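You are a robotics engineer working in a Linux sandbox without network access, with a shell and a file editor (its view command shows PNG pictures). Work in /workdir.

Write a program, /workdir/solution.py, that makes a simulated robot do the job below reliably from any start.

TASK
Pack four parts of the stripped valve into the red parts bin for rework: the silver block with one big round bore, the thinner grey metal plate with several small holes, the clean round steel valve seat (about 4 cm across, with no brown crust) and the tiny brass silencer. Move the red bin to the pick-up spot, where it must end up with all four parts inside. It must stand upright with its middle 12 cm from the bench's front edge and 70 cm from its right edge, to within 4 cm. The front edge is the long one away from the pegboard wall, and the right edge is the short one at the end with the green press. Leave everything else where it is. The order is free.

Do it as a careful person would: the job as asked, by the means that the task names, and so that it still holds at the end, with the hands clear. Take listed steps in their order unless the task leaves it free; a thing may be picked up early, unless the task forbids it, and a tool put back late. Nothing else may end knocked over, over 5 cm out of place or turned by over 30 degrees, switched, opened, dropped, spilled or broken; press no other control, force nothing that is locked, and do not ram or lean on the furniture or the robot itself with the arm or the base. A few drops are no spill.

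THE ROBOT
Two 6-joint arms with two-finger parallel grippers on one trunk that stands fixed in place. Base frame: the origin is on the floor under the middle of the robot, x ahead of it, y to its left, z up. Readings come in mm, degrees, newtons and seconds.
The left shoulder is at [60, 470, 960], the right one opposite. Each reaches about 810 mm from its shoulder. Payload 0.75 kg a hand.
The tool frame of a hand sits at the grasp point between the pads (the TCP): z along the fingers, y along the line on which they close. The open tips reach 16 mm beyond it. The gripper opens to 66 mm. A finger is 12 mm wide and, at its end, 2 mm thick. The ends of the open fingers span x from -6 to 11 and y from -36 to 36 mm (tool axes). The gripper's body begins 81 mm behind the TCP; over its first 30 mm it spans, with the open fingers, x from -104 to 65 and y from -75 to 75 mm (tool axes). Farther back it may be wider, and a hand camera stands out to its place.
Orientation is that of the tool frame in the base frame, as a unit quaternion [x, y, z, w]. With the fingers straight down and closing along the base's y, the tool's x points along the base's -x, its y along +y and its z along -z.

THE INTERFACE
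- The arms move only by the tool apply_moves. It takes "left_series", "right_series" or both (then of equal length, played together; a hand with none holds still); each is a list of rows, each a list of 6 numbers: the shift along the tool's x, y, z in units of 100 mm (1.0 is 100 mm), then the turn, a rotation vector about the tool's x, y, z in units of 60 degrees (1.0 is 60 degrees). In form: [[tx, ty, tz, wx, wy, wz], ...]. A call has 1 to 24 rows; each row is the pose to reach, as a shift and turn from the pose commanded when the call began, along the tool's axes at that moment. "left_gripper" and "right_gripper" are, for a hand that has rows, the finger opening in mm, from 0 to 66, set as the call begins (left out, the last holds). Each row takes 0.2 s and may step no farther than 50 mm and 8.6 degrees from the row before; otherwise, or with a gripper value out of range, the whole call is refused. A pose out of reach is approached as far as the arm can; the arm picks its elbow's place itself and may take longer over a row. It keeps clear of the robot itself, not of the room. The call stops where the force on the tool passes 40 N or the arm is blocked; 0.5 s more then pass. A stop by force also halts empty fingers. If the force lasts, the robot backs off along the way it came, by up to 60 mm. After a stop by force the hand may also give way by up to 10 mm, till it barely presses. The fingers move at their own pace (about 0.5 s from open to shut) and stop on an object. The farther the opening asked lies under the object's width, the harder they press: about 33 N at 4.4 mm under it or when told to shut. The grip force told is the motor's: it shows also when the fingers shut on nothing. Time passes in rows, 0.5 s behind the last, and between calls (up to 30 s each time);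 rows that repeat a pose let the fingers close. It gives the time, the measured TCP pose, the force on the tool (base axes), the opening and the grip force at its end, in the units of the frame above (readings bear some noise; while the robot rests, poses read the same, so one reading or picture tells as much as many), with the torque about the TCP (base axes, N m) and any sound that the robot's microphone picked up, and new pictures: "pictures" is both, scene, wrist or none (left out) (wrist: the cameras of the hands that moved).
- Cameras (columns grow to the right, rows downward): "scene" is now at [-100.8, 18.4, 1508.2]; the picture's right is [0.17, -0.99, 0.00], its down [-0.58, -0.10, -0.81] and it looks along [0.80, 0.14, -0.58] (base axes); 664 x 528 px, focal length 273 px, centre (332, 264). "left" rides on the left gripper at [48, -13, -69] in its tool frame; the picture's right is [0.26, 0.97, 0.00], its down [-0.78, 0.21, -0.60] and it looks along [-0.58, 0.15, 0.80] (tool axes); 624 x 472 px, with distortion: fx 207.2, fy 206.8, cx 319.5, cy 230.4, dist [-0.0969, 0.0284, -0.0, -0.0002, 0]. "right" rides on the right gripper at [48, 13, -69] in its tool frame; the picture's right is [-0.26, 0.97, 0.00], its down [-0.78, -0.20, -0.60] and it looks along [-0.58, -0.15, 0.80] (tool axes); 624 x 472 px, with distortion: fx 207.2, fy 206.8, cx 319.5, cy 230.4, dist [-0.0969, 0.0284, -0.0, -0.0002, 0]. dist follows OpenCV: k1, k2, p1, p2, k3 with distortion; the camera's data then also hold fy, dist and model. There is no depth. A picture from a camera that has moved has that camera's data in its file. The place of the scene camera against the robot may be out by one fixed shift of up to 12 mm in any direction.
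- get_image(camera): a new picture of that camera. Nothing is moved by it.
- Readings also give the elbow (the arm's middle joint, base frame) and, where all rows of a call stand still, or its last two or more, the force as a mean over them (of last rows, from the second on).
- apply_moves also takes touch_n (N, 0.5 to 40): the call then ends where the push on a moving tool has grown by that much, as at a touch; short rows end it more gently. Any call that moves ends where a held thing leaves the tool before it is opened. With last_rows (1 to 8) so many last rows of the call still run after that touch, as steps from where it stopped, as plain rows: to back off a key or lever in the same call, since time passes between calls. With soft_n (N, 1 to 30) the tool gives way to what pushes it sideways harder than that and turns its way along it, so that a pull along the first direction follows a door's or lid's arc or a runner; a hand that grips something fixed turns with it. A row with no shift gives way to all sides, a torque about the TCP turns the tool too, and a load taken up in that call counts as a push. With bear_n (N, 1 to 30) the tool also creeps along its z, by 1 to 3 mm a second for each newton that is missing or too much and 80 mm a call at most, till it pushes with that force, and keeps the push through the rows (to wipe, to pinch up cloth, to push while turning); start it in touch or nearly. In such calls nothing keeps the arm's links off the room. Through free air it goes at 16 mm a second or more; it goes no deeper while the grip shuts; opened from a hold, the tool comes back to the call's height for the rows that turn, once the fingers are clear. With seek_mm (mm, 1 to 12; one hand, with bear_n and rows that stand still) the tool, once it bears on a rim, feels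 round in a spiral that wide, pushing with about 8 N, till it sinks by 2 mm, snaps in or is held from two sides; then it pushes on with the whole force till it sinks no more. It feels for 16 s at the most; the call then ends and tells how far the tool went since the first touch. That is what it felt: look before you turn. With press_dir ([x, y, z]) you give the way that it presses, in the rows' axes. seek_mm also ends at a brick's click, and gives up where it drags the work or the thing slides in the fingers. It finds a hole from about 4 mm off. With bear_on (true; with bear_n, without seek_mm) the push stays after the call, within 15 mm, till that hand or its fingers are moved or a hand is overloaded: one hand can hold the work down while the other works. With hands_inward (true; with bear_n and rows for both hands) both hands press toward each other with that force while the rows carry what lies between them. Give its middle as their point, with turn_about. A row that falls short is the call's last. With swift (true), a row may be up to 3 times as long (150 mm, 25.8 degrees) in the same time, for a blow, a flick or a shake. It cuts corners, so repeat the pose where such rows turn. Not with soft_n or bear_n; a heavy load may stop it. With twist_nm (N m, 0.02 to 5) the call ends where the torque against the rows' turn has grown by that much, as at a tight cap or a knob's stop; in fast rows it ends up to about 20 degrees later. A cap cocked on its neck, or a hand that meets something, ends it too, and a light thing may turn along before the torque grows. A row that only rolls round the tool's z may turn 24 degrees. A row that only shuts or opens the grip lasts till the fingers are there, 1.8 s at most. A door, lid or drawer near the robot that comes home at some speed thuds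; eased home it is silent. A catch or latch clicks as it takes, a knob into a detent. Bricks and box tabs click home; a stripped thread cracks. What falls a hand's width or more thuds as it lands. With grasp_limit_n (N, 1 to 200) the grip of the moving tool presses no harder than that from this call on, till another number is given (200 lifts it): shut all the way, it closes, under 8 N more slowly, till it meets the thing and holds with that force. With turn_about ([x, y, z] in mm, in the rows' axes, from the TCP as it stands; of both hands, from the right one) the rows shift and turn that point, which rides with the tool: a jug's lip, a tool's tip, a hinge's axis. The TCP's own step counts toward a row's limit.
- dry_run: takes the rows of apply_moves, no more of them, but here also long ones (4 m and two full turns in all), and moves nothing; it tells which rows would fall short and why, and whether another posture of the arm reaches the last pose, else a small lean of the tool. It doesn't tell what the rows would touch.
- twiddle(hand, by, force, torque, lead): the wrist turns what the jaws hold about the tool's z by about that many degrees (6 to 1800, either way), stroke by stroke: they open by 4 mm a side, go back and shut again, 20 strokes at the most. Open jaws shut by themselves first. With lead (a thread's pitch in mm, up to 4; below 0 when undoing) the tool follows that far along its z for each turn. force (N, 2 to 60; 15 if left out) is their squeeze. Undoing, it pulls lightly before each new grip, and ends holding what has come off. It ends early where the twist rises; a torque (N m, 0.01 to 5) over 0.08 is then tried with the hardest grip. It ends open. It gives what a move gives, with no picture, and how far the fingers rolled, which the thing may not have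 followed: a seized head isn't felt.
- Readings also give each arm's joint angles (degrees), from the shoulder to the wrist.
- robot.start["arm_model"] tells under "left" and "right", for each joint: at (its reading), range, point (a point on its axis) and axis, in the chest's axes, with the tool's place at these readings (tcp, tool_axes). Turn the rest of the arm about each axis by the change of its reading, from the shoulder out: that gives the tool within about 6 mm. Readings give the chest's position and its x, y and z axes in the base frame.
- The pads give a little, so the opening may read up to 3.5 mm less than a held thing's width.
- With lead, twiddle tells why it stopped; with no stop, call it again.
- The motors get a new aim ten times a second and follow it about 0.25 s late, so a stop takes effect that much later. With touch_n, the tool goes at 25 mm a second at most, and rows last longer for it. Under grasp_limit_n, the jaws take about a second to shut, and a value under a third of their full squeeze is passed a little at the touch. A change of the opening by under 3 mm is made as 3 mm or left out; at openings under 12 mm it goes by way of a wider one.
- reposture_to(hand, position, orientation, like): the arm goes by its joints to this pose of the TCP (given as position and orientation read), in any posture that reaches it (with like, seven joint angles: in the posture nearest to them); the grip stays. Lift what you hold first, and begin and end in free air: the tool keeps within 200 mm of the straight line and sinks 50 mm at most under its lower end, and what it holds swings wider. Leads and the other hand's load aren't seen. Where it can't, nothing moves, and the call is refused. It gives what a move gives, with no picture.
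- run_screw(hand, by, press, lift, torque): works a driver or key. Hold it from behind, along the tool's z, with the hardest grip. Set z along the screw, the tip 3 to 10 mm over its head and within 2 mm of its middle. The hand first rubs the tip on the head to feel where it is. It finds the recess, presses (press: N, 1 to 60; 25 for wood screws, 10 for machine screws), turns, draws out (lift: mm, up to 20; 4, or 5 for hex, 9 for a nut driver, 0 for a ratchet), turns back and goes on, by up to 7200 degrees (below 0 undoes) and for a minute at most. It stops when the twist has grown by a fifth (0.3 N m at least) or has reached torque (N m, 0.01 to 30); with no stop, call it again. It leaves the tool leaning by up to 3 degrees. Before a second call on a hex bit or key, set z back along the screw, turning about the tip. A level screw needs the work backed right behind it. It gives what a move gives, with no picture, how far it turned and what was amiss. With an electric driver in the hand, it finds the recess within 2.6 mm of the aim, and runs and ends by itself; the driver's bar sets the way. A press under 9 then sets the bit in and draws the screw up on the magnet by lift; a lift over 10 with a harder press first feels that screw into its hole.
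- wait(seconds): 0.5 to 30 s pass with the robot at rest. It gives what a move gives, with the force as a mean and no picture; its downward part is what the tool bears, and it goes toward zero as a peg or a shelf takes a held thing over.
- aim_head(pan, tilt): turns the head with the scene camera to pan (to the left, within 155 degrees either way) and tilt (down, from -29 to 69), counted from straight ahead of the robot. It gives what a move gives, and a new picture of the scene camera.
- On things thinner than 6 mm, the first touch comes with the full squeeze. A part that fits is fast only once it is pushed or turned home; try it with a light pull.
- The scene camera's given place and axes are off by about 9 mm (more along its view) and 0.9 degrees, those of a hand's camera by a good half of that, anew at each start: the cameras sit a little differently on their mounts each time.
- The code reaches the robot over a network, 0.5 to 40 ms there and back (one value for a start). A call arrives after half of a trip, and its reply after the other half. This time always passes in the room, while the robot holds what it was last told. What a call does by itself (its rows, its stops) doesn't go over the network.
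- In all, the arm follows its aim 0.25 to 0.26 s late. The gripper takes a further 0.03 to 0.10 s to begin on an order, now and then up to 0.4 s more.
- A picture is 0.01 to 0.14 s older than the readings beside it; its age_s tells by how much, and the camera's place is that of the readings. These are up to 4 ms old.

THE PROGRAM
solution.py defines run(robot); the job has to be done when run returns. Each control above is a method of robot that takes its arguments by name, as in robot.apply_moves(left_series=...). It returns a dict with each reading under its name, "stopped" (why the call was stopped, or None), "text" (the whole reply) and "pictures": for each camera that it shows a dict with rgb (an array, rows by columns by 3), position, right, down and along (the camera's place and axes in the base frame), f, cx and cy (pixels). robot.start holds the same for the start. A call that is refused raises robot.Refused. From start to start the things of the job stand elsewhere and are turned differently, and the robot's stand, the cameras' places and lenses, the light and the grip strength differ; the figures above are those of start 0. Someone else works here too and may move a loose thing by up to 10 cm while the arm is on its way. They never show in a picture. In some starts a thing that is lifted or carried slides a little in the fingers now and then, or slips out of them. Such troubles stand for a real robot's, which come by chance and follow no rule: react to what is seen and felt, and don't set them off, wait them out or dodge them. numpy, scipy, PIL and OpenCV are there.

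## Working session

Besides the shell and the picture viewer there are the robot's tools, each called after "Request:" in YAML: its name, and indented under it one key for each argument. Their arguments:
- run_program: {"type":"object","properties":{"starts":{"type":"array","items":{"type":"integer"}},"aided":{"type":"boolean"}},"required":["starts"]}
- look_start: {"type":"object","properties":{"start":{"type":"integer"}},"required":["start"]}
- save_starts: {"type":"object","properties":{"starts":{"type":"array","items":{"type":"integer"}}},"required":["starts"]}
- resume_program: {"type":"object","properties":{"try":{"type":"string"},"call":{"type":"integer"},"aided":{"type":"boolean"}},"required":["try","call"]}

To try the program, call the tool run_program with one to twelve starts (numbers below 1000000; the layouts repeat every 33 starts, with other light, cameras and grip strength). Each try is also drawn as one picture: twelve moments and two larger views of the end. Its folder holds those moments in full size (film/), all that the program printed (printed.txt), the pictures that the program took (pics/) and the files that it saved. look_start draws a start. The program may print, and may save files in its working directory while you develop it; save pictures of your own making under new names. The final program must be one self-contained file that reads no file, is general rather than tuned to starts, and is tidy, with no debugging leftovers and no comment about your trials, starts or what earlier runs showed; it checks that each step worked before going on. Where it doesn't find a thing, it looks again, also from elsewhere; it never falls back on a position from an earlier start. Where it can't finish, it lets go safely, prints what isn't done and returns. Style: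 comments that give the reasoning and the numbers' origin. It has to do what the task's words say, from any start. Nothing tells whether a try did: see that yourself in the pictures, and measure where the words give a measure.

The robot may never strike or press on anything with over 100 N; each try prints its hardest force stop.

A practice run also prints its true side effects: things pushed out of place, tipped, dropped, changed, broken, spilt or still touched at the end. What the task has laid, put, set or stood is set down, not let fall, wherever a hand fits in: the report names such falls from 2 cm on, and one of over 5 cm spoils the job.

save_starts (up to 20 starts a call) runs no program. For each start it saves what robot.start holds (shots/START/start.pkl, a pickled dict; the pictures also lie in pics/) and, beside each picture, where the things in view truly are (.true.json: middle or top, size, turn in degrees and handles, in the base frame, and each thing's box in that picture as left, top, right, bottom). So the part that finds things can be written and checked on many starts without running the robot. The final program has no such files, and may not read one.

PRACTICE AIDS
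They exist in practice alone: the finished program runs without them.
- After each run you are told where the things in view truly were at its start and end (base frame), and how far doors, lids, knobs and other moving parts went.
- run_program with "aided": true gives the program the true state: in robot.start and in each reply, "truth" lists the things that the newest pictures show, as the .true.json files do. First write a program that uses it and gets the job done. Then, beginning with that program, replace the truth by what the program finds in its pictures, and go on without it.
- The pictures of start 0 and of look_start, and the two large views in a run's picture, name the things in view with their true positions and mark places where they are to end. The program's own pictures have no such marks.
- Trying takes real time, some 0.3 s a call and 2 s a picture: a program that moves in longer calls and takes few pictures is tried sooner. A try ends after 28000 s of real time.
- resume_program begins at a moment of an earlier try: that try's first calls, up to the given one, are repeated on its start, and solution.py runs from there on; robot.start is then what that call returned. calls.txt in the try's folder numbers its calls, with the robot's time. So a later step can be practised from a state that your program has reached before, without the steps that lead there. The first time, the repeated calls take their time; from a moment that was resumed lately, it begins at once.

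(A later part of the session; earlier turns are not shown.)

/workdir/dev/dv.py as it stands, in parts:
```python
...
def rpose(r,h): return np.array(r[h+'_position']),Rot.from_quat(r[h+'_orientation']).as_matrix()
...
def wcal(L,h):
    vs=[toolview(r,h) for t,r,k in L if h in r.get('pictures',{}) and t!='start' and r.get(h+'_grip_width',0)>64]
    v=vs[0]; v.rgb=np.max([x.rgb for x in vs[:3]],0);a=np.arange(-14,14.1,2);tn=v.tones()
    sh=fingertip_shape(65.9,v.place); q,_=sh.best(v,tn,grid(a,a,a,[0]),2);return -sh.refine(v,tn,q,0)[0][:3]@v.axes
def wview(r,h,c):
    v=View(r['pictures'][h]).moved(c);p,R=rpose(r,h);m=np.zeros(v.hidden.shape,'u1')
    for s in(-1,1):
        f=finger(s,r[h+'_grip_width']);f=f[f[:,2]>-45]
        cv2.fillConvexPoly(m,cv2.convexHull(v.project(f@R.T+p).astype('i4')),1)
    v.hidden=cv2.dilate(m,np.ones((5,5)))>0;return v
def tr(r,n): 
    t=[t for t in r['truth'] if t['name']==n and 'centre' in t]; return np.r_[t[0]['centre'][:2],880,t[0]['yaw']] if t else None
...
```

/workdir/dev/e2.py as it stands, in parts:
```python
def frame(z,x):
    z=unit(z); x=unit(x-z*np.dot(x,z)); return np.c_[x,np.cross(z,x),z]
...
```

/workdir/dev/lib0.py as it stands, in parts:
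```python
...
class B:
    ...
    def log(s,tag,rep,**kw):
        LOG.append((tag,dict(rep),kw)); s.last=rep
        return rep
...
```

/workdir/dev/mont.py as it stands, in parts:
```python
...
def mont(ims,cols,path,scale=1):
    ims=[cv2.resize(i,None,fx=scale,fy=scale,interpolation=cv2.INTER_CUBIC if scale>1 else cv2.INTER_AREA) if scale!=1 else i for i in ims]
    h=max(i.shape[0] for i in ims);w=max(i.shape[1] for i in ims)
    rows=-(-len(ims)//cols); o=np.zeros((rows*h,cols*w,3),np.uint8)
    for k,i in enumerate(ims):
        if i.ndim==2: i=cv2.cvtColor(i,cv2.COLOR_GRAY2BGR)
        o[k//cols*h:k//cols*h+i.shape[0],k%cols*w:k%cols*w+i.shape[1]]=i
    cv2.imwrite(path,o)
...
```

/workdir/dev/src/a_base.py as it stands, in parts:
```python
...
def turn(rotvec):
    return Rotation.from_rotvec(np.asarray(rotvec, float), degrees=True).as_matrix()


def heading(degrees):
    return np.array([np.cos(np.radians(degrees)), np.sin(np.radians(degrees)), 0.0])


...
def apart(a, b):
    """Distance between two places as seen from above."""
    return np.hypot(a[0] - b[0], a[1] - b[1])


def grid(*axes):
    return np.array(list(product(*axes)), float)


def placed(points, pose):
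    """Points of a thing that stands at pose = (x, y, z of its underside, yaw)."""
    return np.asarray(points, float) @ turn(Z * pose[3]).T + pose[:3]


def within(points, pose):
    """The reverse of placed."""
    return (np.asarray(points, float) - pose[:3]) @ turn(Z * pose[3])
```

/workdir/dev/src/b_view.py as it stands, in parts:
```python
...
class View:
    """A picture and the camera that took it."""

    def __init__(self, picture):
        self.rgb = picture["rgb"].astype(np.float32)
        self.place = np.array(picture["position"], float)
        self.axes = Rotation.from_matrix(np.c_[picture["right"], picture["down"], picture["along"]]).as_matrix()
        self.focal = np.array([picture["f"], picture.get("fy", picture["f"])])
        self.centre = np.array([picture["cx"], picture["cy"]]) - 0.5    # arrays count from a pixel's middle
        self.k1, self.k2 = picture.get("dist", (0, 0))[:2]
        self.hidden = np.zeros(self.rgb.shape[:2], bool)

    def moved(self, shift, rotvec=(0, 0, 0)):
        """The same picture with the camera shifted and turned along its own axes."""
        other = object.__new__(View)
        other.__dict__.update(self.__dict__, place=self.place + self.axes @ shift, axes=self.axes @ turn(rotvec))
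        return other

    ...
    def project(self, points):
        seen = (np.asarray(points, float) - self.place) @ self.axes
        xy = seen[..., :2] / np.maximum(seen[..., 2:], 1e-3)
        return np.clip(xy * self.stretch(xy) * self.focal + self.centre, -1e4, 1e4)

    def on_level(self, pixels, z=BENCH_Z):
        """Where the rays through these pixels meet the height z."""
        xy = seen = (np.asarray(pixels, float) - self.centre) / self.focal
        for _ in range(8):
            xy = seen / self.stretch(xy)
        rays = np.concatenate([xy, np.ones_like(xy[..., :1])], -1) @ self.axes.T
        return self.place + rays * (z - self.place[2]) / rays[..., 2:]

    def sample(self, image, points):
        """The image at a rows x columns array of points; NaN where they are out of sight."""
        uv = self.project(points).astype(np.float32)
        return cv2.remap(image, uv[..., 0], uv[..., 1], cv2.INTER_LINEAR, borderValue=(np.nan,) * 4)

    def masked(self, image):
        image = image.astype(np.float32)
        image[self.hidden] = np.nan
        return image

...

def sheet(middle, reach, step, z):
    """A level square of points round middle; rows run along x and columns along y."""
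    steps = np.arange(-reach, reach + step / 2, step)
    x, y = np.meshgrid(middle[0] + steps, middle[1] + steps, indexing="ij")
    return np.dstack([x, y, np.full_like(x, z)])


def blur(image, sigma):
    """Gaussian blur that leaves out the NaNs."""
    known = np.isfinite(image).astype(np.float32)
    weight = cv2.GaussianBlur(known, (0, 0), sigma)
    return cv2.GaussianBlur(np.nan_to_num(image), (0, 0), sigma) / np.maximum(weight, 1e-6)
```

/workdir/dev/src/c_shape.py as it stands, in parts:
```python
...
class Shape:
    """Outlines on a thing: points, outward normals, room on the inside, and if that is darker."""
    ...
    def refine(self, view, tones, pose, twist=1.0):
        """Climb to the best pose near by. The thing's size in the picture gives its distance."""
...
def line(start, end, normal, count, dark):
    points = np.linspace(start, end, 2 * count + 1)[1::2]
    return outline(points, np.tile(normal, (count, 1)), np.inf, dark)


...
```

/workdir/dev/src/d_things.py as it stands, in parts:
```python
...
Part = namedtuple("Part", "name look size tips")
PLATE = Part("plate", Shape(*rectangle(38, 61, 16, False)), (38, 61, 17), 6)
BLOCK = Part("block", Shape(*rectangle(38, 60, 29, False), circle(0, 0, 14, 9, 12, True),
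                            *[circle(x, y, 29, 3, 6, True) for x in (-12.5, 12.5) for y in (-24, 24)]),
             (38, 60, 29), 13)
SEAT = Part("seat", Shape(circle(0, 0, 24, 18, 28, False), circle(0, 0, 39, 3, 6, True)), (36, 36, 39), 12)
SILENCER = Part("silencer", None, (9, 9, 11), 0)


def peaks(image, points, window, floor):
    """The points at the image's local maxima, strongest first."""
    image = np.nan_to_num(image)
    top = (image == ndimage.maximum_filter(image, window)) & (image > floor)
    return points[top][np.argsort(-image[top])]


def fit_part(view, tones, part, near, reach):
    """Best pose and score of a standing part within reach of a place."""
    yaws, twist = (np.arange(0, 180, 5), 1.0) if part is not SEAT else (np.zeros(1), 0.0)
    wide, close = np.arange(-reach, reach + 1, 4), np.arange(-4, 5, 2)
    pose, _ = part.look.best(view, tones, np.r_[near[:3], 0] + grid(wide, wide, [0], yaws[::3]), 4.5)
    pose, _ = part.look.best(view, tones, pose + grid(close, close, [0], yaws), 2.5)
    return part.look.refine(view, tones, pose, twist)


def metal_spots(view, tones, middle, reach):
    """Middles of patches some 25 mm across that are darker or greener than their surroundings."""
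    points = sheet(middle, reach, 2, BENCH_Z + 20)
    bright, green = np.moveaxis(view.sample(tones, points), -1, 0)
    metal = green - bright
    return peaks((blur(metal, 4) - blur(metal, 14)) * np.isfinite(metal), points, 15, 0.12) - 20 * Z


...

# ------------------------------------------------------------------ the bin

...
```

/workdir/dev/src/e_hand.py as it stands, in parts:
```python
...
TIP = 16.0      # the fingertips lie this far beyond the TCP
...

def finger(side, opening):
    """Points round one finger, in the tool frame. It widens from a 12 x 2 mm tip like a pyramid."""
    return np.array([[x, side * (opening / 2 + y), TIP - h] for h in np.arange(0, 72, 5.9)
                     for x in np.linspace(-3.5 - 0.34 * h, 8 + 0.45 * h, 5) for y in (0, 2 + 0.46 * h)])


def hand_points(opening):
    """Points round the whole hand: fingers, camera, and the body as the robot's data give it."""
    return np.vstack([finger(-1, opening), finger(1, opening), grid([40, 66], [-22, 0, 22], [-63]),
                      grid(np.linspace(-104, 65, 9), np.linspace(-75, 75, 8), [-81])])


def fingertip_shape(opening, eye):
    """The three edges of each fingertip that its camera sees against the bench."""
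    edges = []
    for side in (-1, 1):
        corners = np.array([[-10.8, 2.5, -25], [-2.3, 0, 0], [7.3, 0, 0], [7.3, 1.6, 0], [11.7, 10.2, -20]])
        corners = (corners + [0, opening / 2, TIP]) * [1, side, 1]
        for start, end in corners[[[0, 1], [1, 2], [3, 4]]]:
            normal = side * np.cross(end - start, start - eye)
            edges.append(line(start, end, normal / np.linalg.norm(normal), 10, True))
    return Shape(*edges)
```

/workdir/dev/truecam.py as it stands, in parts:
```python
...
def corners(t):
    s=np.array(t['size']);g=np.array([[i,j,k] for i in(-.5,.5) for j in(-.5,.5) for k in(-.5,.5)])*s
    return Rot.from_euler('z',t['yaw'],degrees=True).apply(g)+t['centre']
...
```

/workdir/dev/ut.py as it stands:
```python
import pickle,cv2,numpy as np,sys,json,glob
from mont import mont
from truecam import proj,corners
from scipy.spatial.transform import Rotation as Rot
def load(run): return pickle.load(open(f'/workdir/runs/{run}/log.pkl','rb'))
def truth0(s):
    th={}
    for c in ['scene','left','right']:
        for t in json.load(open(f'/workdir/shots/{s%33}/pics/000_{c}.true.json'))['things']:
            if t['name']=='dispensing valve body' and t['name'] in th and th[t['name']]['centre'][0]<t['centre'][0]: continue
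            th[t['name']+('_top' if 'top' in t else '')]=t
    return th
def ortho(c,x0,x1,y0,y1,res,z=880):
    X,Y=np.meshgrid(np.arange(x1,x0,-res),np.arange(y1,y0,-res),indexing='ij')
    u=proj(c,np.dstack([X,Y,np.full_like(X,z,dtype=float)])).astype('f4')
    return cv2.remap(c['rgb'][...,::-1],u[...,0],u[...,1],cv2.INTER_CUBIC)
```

```bash
cd /workdir
cd dev && python - <<'E'
from ut import *
for run in ['006_start0','005_start6','004_start2']:
    print({str(r.get('stopped')) for t,r,k in load(run)})
E
python - <<'E'
s=open('/workdir/dev/src/d_things.py').read()
s=s[:s.index('# ------------------------------------------------------------------ the bin')]
a=s.index('def peaks')
s=s[:a]+'''def corners(size):
    return grid([-0.5, 0.5], [-0.5, 0.5], [0, 1]) * size


def box_gap(points, pose, size):
    """How far points stay beside or above a box (negative: inside it)."""
    local = within(points, pose)
    out = np.abs(local[..., :2]) - np.array(size[:2]) / 2
    beside = np.linalg.norm(np.maximum(out, 0), axis=-1) + np.minimum(out.max(-1), 0)
    return np.maximum(beside, local[..., 2] - size[2])


def peaks(image, points, window, floor):
    """The points at the image's local maxima, strongest first."""
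    image = np.nan_to_num(image)
    top = (image == ndimage.maximum_filter(image, window)) & (image > floor)
    return points[top][np.argsort(-image[top])]


def fit_part(view, part, near, reach):
    """Best pose and score of a standing part within reach of a place."""
    yaws, twist = (np.zeros(1), 0.0) if part is SEAT else (np.arange(0, 180, 5), 1.0)
    wide, close = np.arange(-reach, reach + 1, 4), np.arange(-4, 5, 2)
    pose, _ = part.look.best(view, np.r_[near[:3], 0] + grid(wide, wide, [0], yaws[::3]), 4.5)
    pose, _ = part.look.best(view, pose + grid(close, close, [0], yaws), 2.5)
    return part.look.refine(view, pose, twist)


def coloured_share(view, part, pose):
    """Share of a part's top that is red, brown or yellow rather than bare metal."""
    top = placed(sheet((0, 0), 13, 1, part.size[2] * 0.7), pose)
    r, _, b = np.moveaxis(view.sample(view.log, top), -1, 0)
    return np.mean(r - b - view.warmth > 0.45)


def metal_parts(view, middle, reach):
    """{part: (pose, score)} for the block, the plate and the seat within reach of a place."""
    points = sheet(middle, reach + 20, 2, BENCH_Z + 20)
    bright, green = np.moveaxis(view.sample(view.tones, points), -1, 0)
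    metal = green - bright      # each part is dark or greenish over some 25 mm about its middle
    found = {}
    for spot in peaks((blur(metal, 4) - blur(metal, 14)) * np.isfinite(metal), points, 15, 0.1)[:12]:
        fits = {part: fit_part(view, part, spot - 20 * Z, 16) for part in (BLOCK, PLATE, SEAT)}
        # The block's outline would pass for the plate and its bore for the seat, so it is asked first.
        part = BLOCK if fits[BLOCK][1] > PLAIN else max((PLATE, SEAT), key=lambda p: fits[p][1])
        pose, score = fits[part]
        if (score > max(PLAIN, found.get(part, (None, 0))[1]) and abs(pose[2] - BENCH_Z) < 20
                and apart(pose, middle) < reach * 1.42 and coloured_share(view, part, pose) < 0.15):
            found[part] = pose, score
    return found


def brass_specks(view, middle, reach, level=BENCH_Z):
    """Poses of small yellow specks that stand alone on a plain ground, most yellow first.

    The brass on the whole valves is as yellow, but has dark metal and red caps round it.
    """
    points = sheet(middle, reach + 20, 0.5 if reach < 50 else 1.0, level + 7)
    step = points[1, 0, 0] - points[0, 0, 0]
    _, g, b = np.moveaxis(view.sample(view.log, points), -1, 0)
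    yellow = (blur(g - b, 2 / step) - blur(g - b, 9 / step)) * np.isfinite(g)
    around = np.array([[radius * heading(a) for a in range(0, 360, 15)] for radius in (11, 14)])
    specks = []
    for spot in peaks(yellow, points, int(14 / step), 0.07)[:12]:
        ring = view.sample(view.tones, spot + around).reshape(-1, 2)
        ring = ring[np.isfinite(ring[:, 0])]
        if len(ring) < 20 or apart(spot, middle) > reach * 1.42:
            continue
        ground = np.median(ring, axis=0)
        near = sheet(spot, 9, 0.5, level + 7)
        differs = np.linalg.norm(view.sample(view.tones, near) - ground, axis=-1)
        speck = np.nan_to_num(differs) > max(0.45 * np.nanpercentile(differs, 95), 0.2)
        if np.mean(np.linalg.norm(ring - ground, axis=1) < 0.35) > 0.7 and 25 < speck.sum() / 4 < 200:
            specks.append(np.r_[near[speck].mean(0)[:2], level, 0])
    return specks


def clutter_gap(view, middle, known):
    """A function that tells how far points stay from unnamed things that stand round a place.

    Whatever is much darker than the bench or of another colour counts, save paper (brighter)
    and the known (pose, size) boxes. It is taken to be 50 mm high, as the whole valves are.
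    """
    points = sheet(middle, 130, 2, BENCH_Z)
    tones = view.sample(view.tones, points)
    bright, green = np.moveaxis(np.nan_to_num(tones - np.nanmedian(tones, axis=(0, 1))), -1, 0)
    busy = ((bright < -0.6) | ((np.abs(green) > 0.25) & (bright < -0.1))).astype(np.uint8)
    for pose, size in known:
        seen = view.on_level(view.project(placed(corners(np.add(size, (10, 10, 3))), pose)))
        cv2.fillConvexPoly(busy, cv2.convexHull(((seen - points[0, 0])[:, 1::-1] / 2).astype(np.int32)), 0)
    busy = cv2.morphologyEx(busy, cv2.MORPH_OPEN, np.ones((3, 3)))
    busy[0, 0] = 1      # a distance needs something to be measured from
    gap = 2 * (ndimage.distance_transform_edt(1 - busy) - ndimage.distance_transform_edt(busy))

    def gap_of(places):
        cells = ((places - points[0, 0])[:, :2] / 2).T
        return np.maximum(ndimage.map_coordinates(gap, cells, order=1, cval=99), places[:, 2] - BENCH_Z - 50)

    return gap_of


# ------------------------------------------------------------------ the bin

# The bin's outside, from fits of its silhouette: 80 mm high and a little wider at the top.
# Its own y runs along its length; the low front wall with the white label is at -y.
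RIM, LIP, FLOOR = 80.0, 42.0, 4.0
BIN_SIZE = (125, 170, RIM)
BIN_SIDE = np.array([[56.2, -77.4, 0], [56.2, 82.4, 0], [60.5, 83.6, RIM], [60.5, -82.2, RIM], [58.5, -82.2, LIP]])
BIN_FACES = [BIN_SIDE, BIN_SIDE * [-1, 1, 1]] + [np.vstack([BIN_SIDE[edge], BIN_SIDE[edge[::-1]] * [-1, 1, 1]])
                                                 for edge in ([0, 1], [1, 2], [4, 0])]
BIN_LABEL = np.array([[45, -78, 6], [45, -81.5, 36], [-45, -81.5, 36], [-45, -78, 6]])


def wall_gap(points):
    """How far points in the bin's own frame stay inside or above its walls."""
    x, y, z = np.moveaxis(points, -1, 0)
    back = np.where(z > 60, 70, 78)     # a stacking ledge juts in high on the back wall
    return np.minimum(np.maximum(np.minimum(55 + 0.04 * z - np.abs(x), back - y), z - RIM),
                      np.maximum(y + 76 + 0.1 * z, z - LIP))


def bin_patch(eye, pose, points, tilt=np.eye(3), pivot=0):
    """Which of a sheet of points on the bench look red from eye, if the bin stands at pose."""
    step = points[1, 0, 0] - points[0, 0, 0]
    patch = np.zeros(points.shape[:2], np.uint8)
    label = [(BIN_LABEL, 0)] if within(eye, pose)[1] < -95 else []
    for face, red in [(face, 1) for face in BIN_FACES] + label:
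        rays = (placed(face, pose) - pivot) @ tilt + pivot - eye
        cells = (eye + rays * (BENCH_Z - eye[2]) / np.minimum(rays[:, 2:], -5) - points[0, 0]) / step
        cv2.fillPoly(patch, [np.rint(cells[:, 1::-1] * 16).astype(np.int32)], red, shift=4)
    return patch.astype(np.float32)


BinFit = namedtuple("BinFit", "pose misfit tilt")


def fit_bin(view, pose, pivot=None):
    """Gauss-Newton on the blurred difference between the bin's patch and the red that is seen.

    A hand is tilted by some degrees against its reading. The bin is big enough to show that,
    so with a pivot (the TCP) the hand's true tilt and the bin's height are fitted too.
    """
    points = sheet(view.on_level(view.project(pose[:3] + Z * RIM / 2)), 240, 1, BENCH_Z)
    seen = view.sample(view.red, points)

    def patch(x):
        return bin_patch(view.place, x[:4], points, turn([x[4], x[5], 0]), 0 if pivot is None else pivot)

    def difference(x, sigma):
        return cv2.GaussianBlur(np.nan_to_num(patch(x) - seen), (0, 0), sigma)[::3, ::3].ravel()

    x, read = np.r_[pose, 0, 0], np.r_[pose[:2], BENCH_Z, pose[3], 0, 0]
    pull = np.diag([0, 0, 0.02, 0, 0.1, 0.1]) * (1e6 if pivot is None else 1)    # toward the read values
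    for sigma in (6, 6, 4, 3, 2, 2, 1.5, 1.5):
        slopes = np.array([(difference(x + d, sigma) - difference(x - d, sigma)) / (2 * d.sum())
                           for d in np.diag([1.5, 1.5, 2, 1, 0.7, 0.7])], float)
        x = x - np.linalg.solve(slopes @ slopes.T + pull + 1e-3 * np.eye(6),
                                slopes @ difference(x, sigma) + pull @ (x - read))
    border = (cv2.morphologyEx(patch(x), cv2.MORPH_GRADIENT, np.ones((21, 21))) > 0) & np.isfinite(seen)
    misfit = np.abs(patch(x) - seen)[border].mean() if border.sum() > 6000 else 1.0
    return BinFit(x[:4], misfit, turn([x[4], x[5], 0]))


def find_bin(view, middle, reach, pivot=None):
    """Fit the bin to the largest red patch within reach of a place; None if it doesn't fit."""
    points = sheet(middle, reach + 200, 4, BENCH_Z)
    votes = np.nan_to_num(2 * view.sample(view.red, points) - 1)
    spot = points.reshape(-1, 3)[cv2.GaussianBlur(np.maximum(votes, 0), (0, 0), 12).argmax()]
    spot = view.on_level(view.project(spot), BENCH_Z + RIM / 2) - Z * RIM / 2
    trials = []
    for yaw in range(0, 360, 15):
        patch = bin_patch(view.place, np.r_[spot, yaw], sheet(spot, 240, 4, BENCH_Z))
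        cover = cv2.filter2D(votes, -1, patch, borderType=cv2.BORDER_CONSTANT)
        trials.append((cover.max(), np.r_[points.reshape(-1, 3)[cover.argmax()], yaw]))
    rough = max(trials, key=lambda trial: trial[0])[1]
    best = min((fit_bin(view, rough + [0, 0, 0, yaw], pivot) for yaw in (0, 90, 180, 270)), key=lambda f: f.misfit)
    return best if best.misfit < 0.2 else None

'''
s=s.replace('''SILENCER = Part("silencer", None, (9, 9, 11), 0)
''','''SILENCER = Part("silencer", None, (9, 9, 11), 0)
PLAIN = 0.5     # the right part scores 0.6 to 0.8 against its outlines
''')
open('/workdir/dev/src/d_things.py','w').write(s)

s=open('/workdir/dev/src/c_shape.py').read()
s=s.replace('view, tones, ','view, ').replace('view.sample(tones,','view.sample(view.tones,')
open('/workdir/dev/src/c_shape.py','w').write(s)

s=open('/workdir/dev/src/b_view.py').read()
a=s.index('    def masked');b=s.index('def sheet')
s=s[:a]+'''    def hide(self, points):
        """Blank out what lies behind the convex body with these corners."""
        mask = np.zeros(self.red.shape, np.uint8)
        cv2.fillConvexPoly(mask, cv2.convexHull(np.rint(self.project(points)).astype(np.int32)), 1)
        mask = cv2.dilate(mask, np.ones((5, 5))) > 0
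        self.log[mask] = self.tones[mask] = self.red[mask] = np.nan


'''+s[b:]
a=s.index('    """A picture and');b=s.index('        self.place = ')
s=s[:a]+'''    """A picture, its camera, and three ways of seeing its colours.

    log: logarithms of red, green and blue, in which a step doesn't depend on the light.
    tones: brightness and greenness. Bare metal is a little greener than the lilac bench even
      where it is just as bright, and a shadow is not; times 5 that counts like a plain step.
    red: 1 on the bin's plastic, 0 on anything grey, and a half where the two mix evenly.
    """

    def __init__(self, picture):
        rgb = picture["rgb"].astype(np.float32)
        self.log = np.log(rgb + 12)
        green = cv2.GaussianBlur(self.log[..., 1] - self.log[..., ::2].mean(2), (0, 0), 0.8)
        self.tones = np.dstack([self.log.mean(2), 5 * green])
        self.red = np.clip(((rgb[..., 0] - rgb[..., 1]) / (rgb[..., 0] + rgb[..., 1] + 25) - 0.11) / 0.12, 0, 1)
        self.warmth = np.median((self.log[..., 0] - self.log[..., 2])[self.red < 0.1])     # the colour cast
'''+s[b:]
s=s.replace("        self.hidden = np.zeros(self.rgb.shape[:2], bool)\n","")
open('/workdir/dev/src/b_view.py','w').write(s)

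s=open('/workdir/dev/src/e_hand.py').read()
s=s[:s.index('def finger(')]+'''def hand_points(opening):
    """Points round the hand, in the tool frame.

    Each finger widens like a pyramid from its 12 x 2 mm tip (measured in pictures);
    then come the camera and the gripper's body, as the robot's data give them.
    """
    fingers = [[x, side * (opening / 2 + y), TIP - h] for side in (-1, 1) for h in np.arange(0, 72, 5.9)
               for x in np.linspace(-3.5 - 0.32 * h, 8 + 0.45 * h, 5) for y in (0, 2 + 0.46 * h)]
    body = grid(np.linspace(-104, 65, 9), np.linspace(-75, 75, 8), [-81])
    return np.vstack([fingers, grid([40, 66], [-22, 0, 22], [-63]), body])


def finger_outline(side, opening):
    """Corners of a finger as its own camera sees it: far edge, tip, near edge, then the root."""
    points = np.array([[-10.8, 2.5, -25], [-2.3, 0, 0], [7.3, 0, 0], [7.3, 1.6, 0], [11.7, 10.2, -20],
                       [26, 34, -55], [26, 90, -90], [-26, 2, -70], [-26, 2, -110]])
    return (points + [0, opening / 2, TIP]) * [1, side, 1]


def fingertip_shape(opening, eye):
    """The three edges of each fingertip that stand dark against the bench."""
    edges = []
    for side in (-1, 1):
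        for start, end in finger_outline(side, opening)[[[0, 1], [1, 2], [3, 4]]]:
            normal = side * np.cross(end - start, start - eye)
            edges.append(line(start, end, normal / np.linalg.norm(normal), 10, True))
    return Shape(*edges)

'''
open('/workdir/dev/src/e_hand.py','w').write(s)

s=open('/workdir/dev/dv.py').read()
s=s.replace("v.rgb=np.max([x.rgb for x in vs[:3]],0);a=np.arange(-14,14.1,2);tn=v.tones()","v.tones=np.max([x.tones for x in vs[:3]],0);a=np.arange(-14,14.1,2)").replace('v,tn,','v,')
a=s.index("    v=View(r['pictures'][h]).moved(c)");b=s.index('def tr(')
s=s[:a]+'''    v=View(r['pictures'][h]).moved(c);p,R=rpose(r,h);v.rgb=r['pictures'][h]['rgb'].astype('f4')
    for s in(-1,1): v.hide(finger_outline(s,r[h+'_grip_width'])@R.T+p)
    return v
'''+s[b:]
open('/workdir/dev/dv.py','w').write(s)
E
cat > t_det.py <<'E'
from dv import *
import time
ims=[]
N={'cylinder block':BLOCK,'manifold plate':PLATE,'valve seat':SEAT}
for s in [0,1,3,6,7,8,9,10]:
    L=load(f'005_start{s}');c={h:wcal(L,h) for h in('left','right')};o=[]
    for t,r,k in L:
      for h in c:
        if h in r.get('pictures',{}) and t!='start':
            v=wview(r,h,c[h]);p,R=rpose(r,h);t0=time.time();mid=p+R[:,2]*(p[2]-880)
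            f=metal_parts(v,mid,220);sp=brass_specks(v,mid,220);T={N[n]:tr(r,n) for n in N}
            o.append(t[:3]+':'+' '.join(f"{q.name[0]}{x[1]:.2f}"+('' if T[q] is not None and apart(T[q],x[0])<30 else f'!{x[0][:3].round()}') for q,x in f.items())+''.join(f' S{x[:2].round()}' for x in sp))
            if s in(1,7) and t in('bin','go','valve seat'):
                im=v.rgb[...,::-1].astype('u1').copy();im[np.isnan(v.red),0]=150;ims.append(im)
    print(s,' | '.join(o),round(time.time()-t0,1))
mont([ims[i] for i in(0,2,5)],3,'/workdir/v/a.png')
E
python t_det.py
```

```text
{"stopped in row 3 (left hand): the force on the tool changed by as much as was asked; the commanded pose now lies on the row's line, as far along as the tool got", 'None', "stopped in row 2 (left hand): the force on the tool changed by as much as was asked; the commanded pose now lies on the row's line, as far along as the tool got", "stopped in row 8 (left hand): the force on the tool changed by as much as was asked; the commanded pose now lies on the row's line, as far along as the tool got", "stopped in row 4 (left hand): the force on the tool changed by as much as was asked; the commanded pose now lies on the row's line, as far along as the tool got", "stopped in row 10 (left hand): the force on the tool changed by as much as was asked; the commanded pose now lies on the row's line, as far along as the tool got", "stopped in row 9 (left hand): the force on the tool changed by as much as was asked; the commanded pose now lies on the row's line, as far along as the tool got"}
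{'None'}
{'None'}
0 go:s0.51![ 562. -157.  875.] p0.61![ 648. -135.  866.] S[ 602. -186.] S[ 553. -437.] S[ 319. -461.] S[ 429. -476.] S[ 407. -448.] S[ 415. -482.] S[ 410. -462.] | bin:s0.51![318.  51. 891.] S[ 626. -185.] | man:p0.74 s0.78 S[602. 392.] S[574. 389.] S[596. 466.] S[546. 248.] | man:p0.75 s0.72 b0.50![620. 309. 878.] S[586. 391.] S[608. 393.] S[568. 390.] | cyl:s0.75 b0.65 p0.56![230. 100. 869.] | cyl:s0.71 b0.65 | val:s0.81 p0.53![716. 471. 896.] S[573. 379.] S[622. 382.] S[631. 382.] S[596. 381.] S[661. 384.] | val:s0.78 p0.69![698. 263. 893.] S[574. 379.] S[619. 382.] S[634. 383.] S[665. 384.] S[594. 381.] S[606. 381.] 0.6
1 go:p0.58![ 356. -510.  891.] S[ 542. -216.] S[ 572. -270.] S[ 318. -523.] | bin:p0.53![ 511. -266.  881.] S[ 560. -278.] S[ 525. -220.] | man:s0.70 p0.73 | man:s0.67 p0.72 | cyl:p0.67![578. 167. 875.] s0.81 b0.71 S[567. 288.] S[549. 286.] S[553. 249.] S[497. 246.] S[579. 250.] S[385. 118.] S[435. 191.] | cyl:s0.80 b0.69 p0.61 S[492. 243.] S[571. 246.] S[557. 246.] S[407. 156.] S[398. 115.] | val:p0.63![617. 176. 878.] s0.74 S[624. 380.] | val:p0.76![591. 423. 877.] s0.76 S[624. 384.] 0.6
3 go:b0.55![ 586. -200.  894.] p0.58![ 409. -466.  889.] S[ 610. -199.] S[ 307. -516.] S[ 395. -501.] S[ 378. -487.] S[ 442. -479.] S[ 380. -509.] | bin:b0.60![603. 165. 899.] s0.54![679.  99. 877.] S[ 612. -217.] | man:p0.70![639. 264. 888.] S[626. 346.] S[639. 347.] S[577. 342.] S[667. 349.] S[602. 344.] S[590. 343.] | man:b0.55![662. 241. 893.] p0.68 S[604. 537.] S[633. 345.] S[650. 346.] S[617. 344.] S[600. 342.] S[583. 341.] S[666. 347.] | cyl:p0.68![638. 407. 869.] b0.75 s0.74 S[668. 344.] S[573. 338.] S[638. 342.] S[624. 341.] S[602. 340.] S[718.  10.] | cyl:b0.73 S[574. 337.] S[631. 341.] S[641. 342.] S[671. 344.] S[600. 339.] S[716.  11.]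 S[537. 154.] | val:p0.68![635. 243. 889.] b0.70 s0.76 | val:s0.76 b0.68 p0.57![637. 246. 887.] S[714.   8.] 0.7
6 go:p0.68![ 632. -258.  897.] s0.53![ 338. -491.  895.] S[ 479. -202.] S[ 571. -238.] S[ 573. -261.] S[ 329. -518.] | sil:p0.63![ 627. -400.  892.] s0.52![ 664. -427.  886.] S[ 476. -202.] S[ 557. -248.] S[ 674. -251.] | sil:p0.51![ 646. -441.  865.] S[ 477. -205.] S[ 553. -282.] S[677. -76.] | bin:b0.57![590. 152. 889.] S[ 466. -203.] S[ 559. -264.] S[448.  88.] S[ 545. -286.] | man:p0.73 s0.54![546. 550. 862.] S[585. 292.] S[599. 292.] S[539. 289.] | man:p0.75 s0.56![589. 188. 880.] S[554. 336.] S[610. 337.] S[570. 336.] S[590. 336.] S[584. 289.] S[609. 290.] S[556. 288.] S[545. 288.] | cyl:p0.60![236.  58. 880.] b0.64 S[438.  86.] | cyl:p0.63![236.  65. 868.] b0.62 | val:p0.65![595. 187. 894.] s0.70 S[635. 292.] S[532. 284.] S[557. 286.] S[580. 287.] S[588. 288.] | val:s0.76 p0.53![554. -87. 885.] S[635. 292.] S[612. 288.] 0.7
7 go:p0.69![ 634. -253.  896.] S[ 571. -240.] S[ 578. -264.] S[ 562. -266.] S[ 561. -241.] | bin:p0.68![237. -96. 864.] s0.52![ 534. -253.  866.] S[ 501. -154.] | man:p0.69 s0.62 b0.59 | man:p0.67 S[597. 392.] | cyl:b0.63 s0.71 S[569. 294.] S[544. 292.] S[537. 292.] | cyl:b0.64 S[534. 290.] | val:b0.65 s0.67 p0.58 S[544. 295.] S[579. 297.] S[601. 298.] S[591. 297.] S[562. 296.] | val:s0.64 b0.63 p0.61 S[538. 292.] S[593. 296.] S[584. 295.] S[609. 296.] S[564. 294.] 0.6
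8 go:b0.53![ 557. -236.  881.] p0.59![ 462. -232.  883.] s0.54![ 601. -358.  868.] S[ 597. -244.] S[ 495. -217.] S[ 496. -239.] S[ 535. -529.] S[ 345. -499.] | bin:p0.69![ 554. -372.  866.] S[ 427. -155.] S[ 468. -261.] | man:p0.61 b0.57 s0.53 | man:p0.64 s0.58 | cyl:b0.62 s0.65 S[495. 275.] S[402. 133.] S[433.  30.] | cyl:s0.64 b0.62 S[391. 128.] S[494. 275.] S[370. 128.] S[437.  25.] | val:b0.54![592. 170. 878.] p0.66![550. 176. 895.] S[434.  35.] S[644.  86.] S[649. -81.] | val:s0.68 p0.54![560. 169. 879.] S[646. -81.] 0.4
9 go:p0.64![ 631. -221.  897.] S[ 577. -220.] S[ 338. -504.] S[ 340. -516.] S[ 354. -527.] S[ 411. -509.] | bin:b0.58![575. 169. 895.] S[ 521. -151.] | man:p0.75 s0.68 S[539. 342.] S[535. 341.] | man:p0.72 s0.69 S[580. 408.] S[553. 466.] | cyl:p0.62 b0.72 S[528. 343.] S[540. 345.] S[432. 230.] S[409. 208.] S[488. 181.] | cyl:b0.70 p0.64 S[403. 256.] S[408. 209.] S[424. 212.] | val:s0.71 S[527. 333.] S[581. 339.] S[559. 336.] S[569. 338.] S[603. 342.] S[624. 344.] S[664. 196.] | val:s0.72 S[526. 332.] S[566. 337.] S[549. 335.] S[592. 340.] S[580. 339.] S[626. 344.] 0.7
10 go:b0.53![ 628. -212.  880.] s0.56![ 487. -210.  889.] p0.54![ 617. -352.  866.] S[ 386. -172.] S[ 514. -181.] S[ 354. -489.] | sil: S[ 379. -173.] S[ 527. -198.] S[ 454. -119.] | sil:s0.58![ 587. -350.  867.] p0.50![ 595. -378.  885.] S[ 378. -173.] | bin:p0.56![ 484. -213.  879.] S[ 374. -174.] S[ 521. -215.] S[ 518. -241.] | man:p0.72![609. 214. 894.] s0.51![614. 139. 881.] | man:p0.70![601. 211. 896.] s0.59 | cyl:b0.66 p0.56 S[418. -80.] | cyl:b0.67 | val:p0.66 s0.70 S[496. 344.] S[545. 345.] S[529. 345.] S[578. 346.] S[517. 344.] S[565. 346.] S[590. 346.] S[680. 104.] | val:s0.72 p0.64 S[491. 341.] S[594. 345.] S[546. 343.] S[516. 342.] S[556. 344.] S[569. 344.] S[614.  -0.] 0.7
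```

View /workdir/v/a.png

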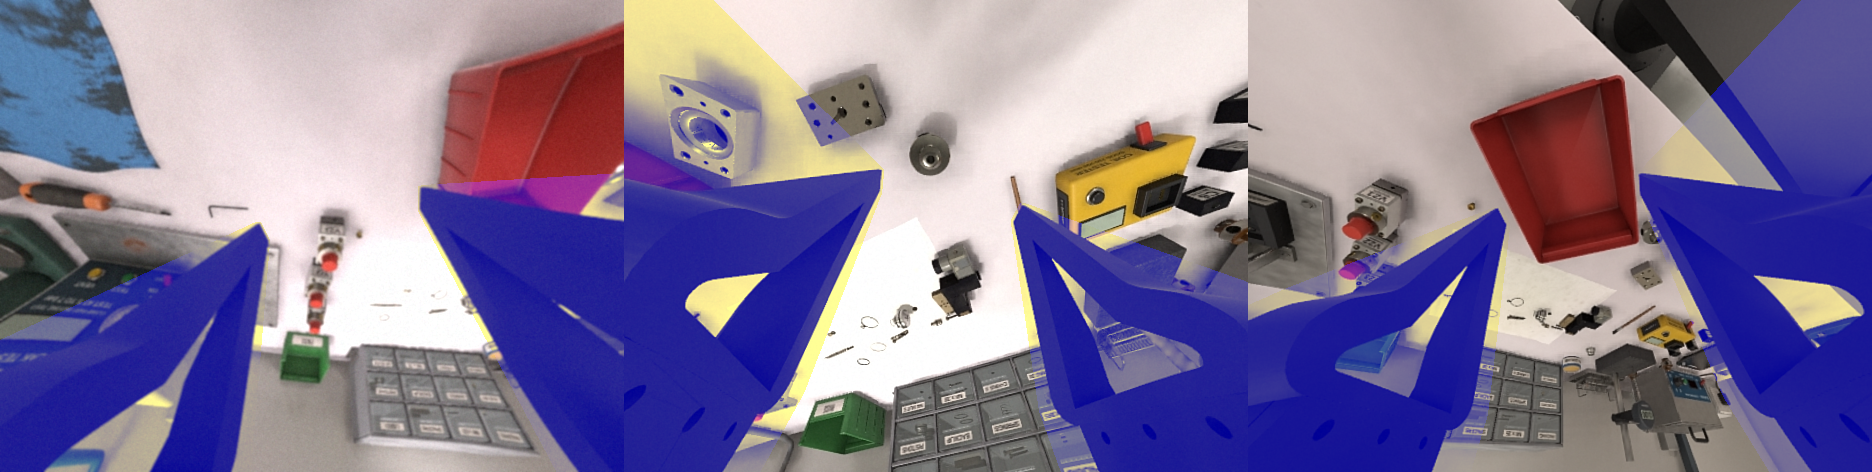

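```bash
cd /workdir/dev && python - <<'E'
s=open('src/e_hand.py').read()
s=s.replace('''                       [26, 34, -55], [26, 90, -90], [-26, 2, -70], [-26, 2, -110]])''','''                       [14, 30, -50], [5, 90, -90], [-25, 5, -70], [-25, 5, -110]])''')
open('src/e_hand.py','w').write(s)
E
cat > t_bare.py <<'E'
from dv import *
ims=[]
for s,tag in [(0,'cylinder block'),(1,'valve seat'),(3,'cylinder block'),(6,'sil'),(7,'cylinder block'),(8,'cylinder block'),(9,'go'),(10,'manifold plate')]:
    L=load(f'005_start{s}');r=[r for t,r,k in L if t==tag and r.get('pictures')][0];h=list(r['pictures'])[0]
    v=wview(r,h,wcal(L,h));p,R=rpose(r,h);mid=p+R[:,2]*(p[2]-880)
    t=v.sample(v.tones,sheet(mid,120,4,880));med=np.nanmedian(t,axis=(0,1));d=v.tones-med
    im=np.dstack([np.where(np.isnan(d[...,0]),90,np.clip(-d[...,1]*500,0,255)),np.clip(np.nan_to_num(d[...,1])*600,0,255),np.clip(-np.nan_to_num(d[...,0])*300,0,255)]).astype('u1')
    ims.append(np.vstack([v.rgb[:330,70:550,::-1].astype('u1'),im[:330,70:550]]))
mont(ims,4,'/workdir/v/a.png')
E
python t_bare.py
```

```text
(no output)
```

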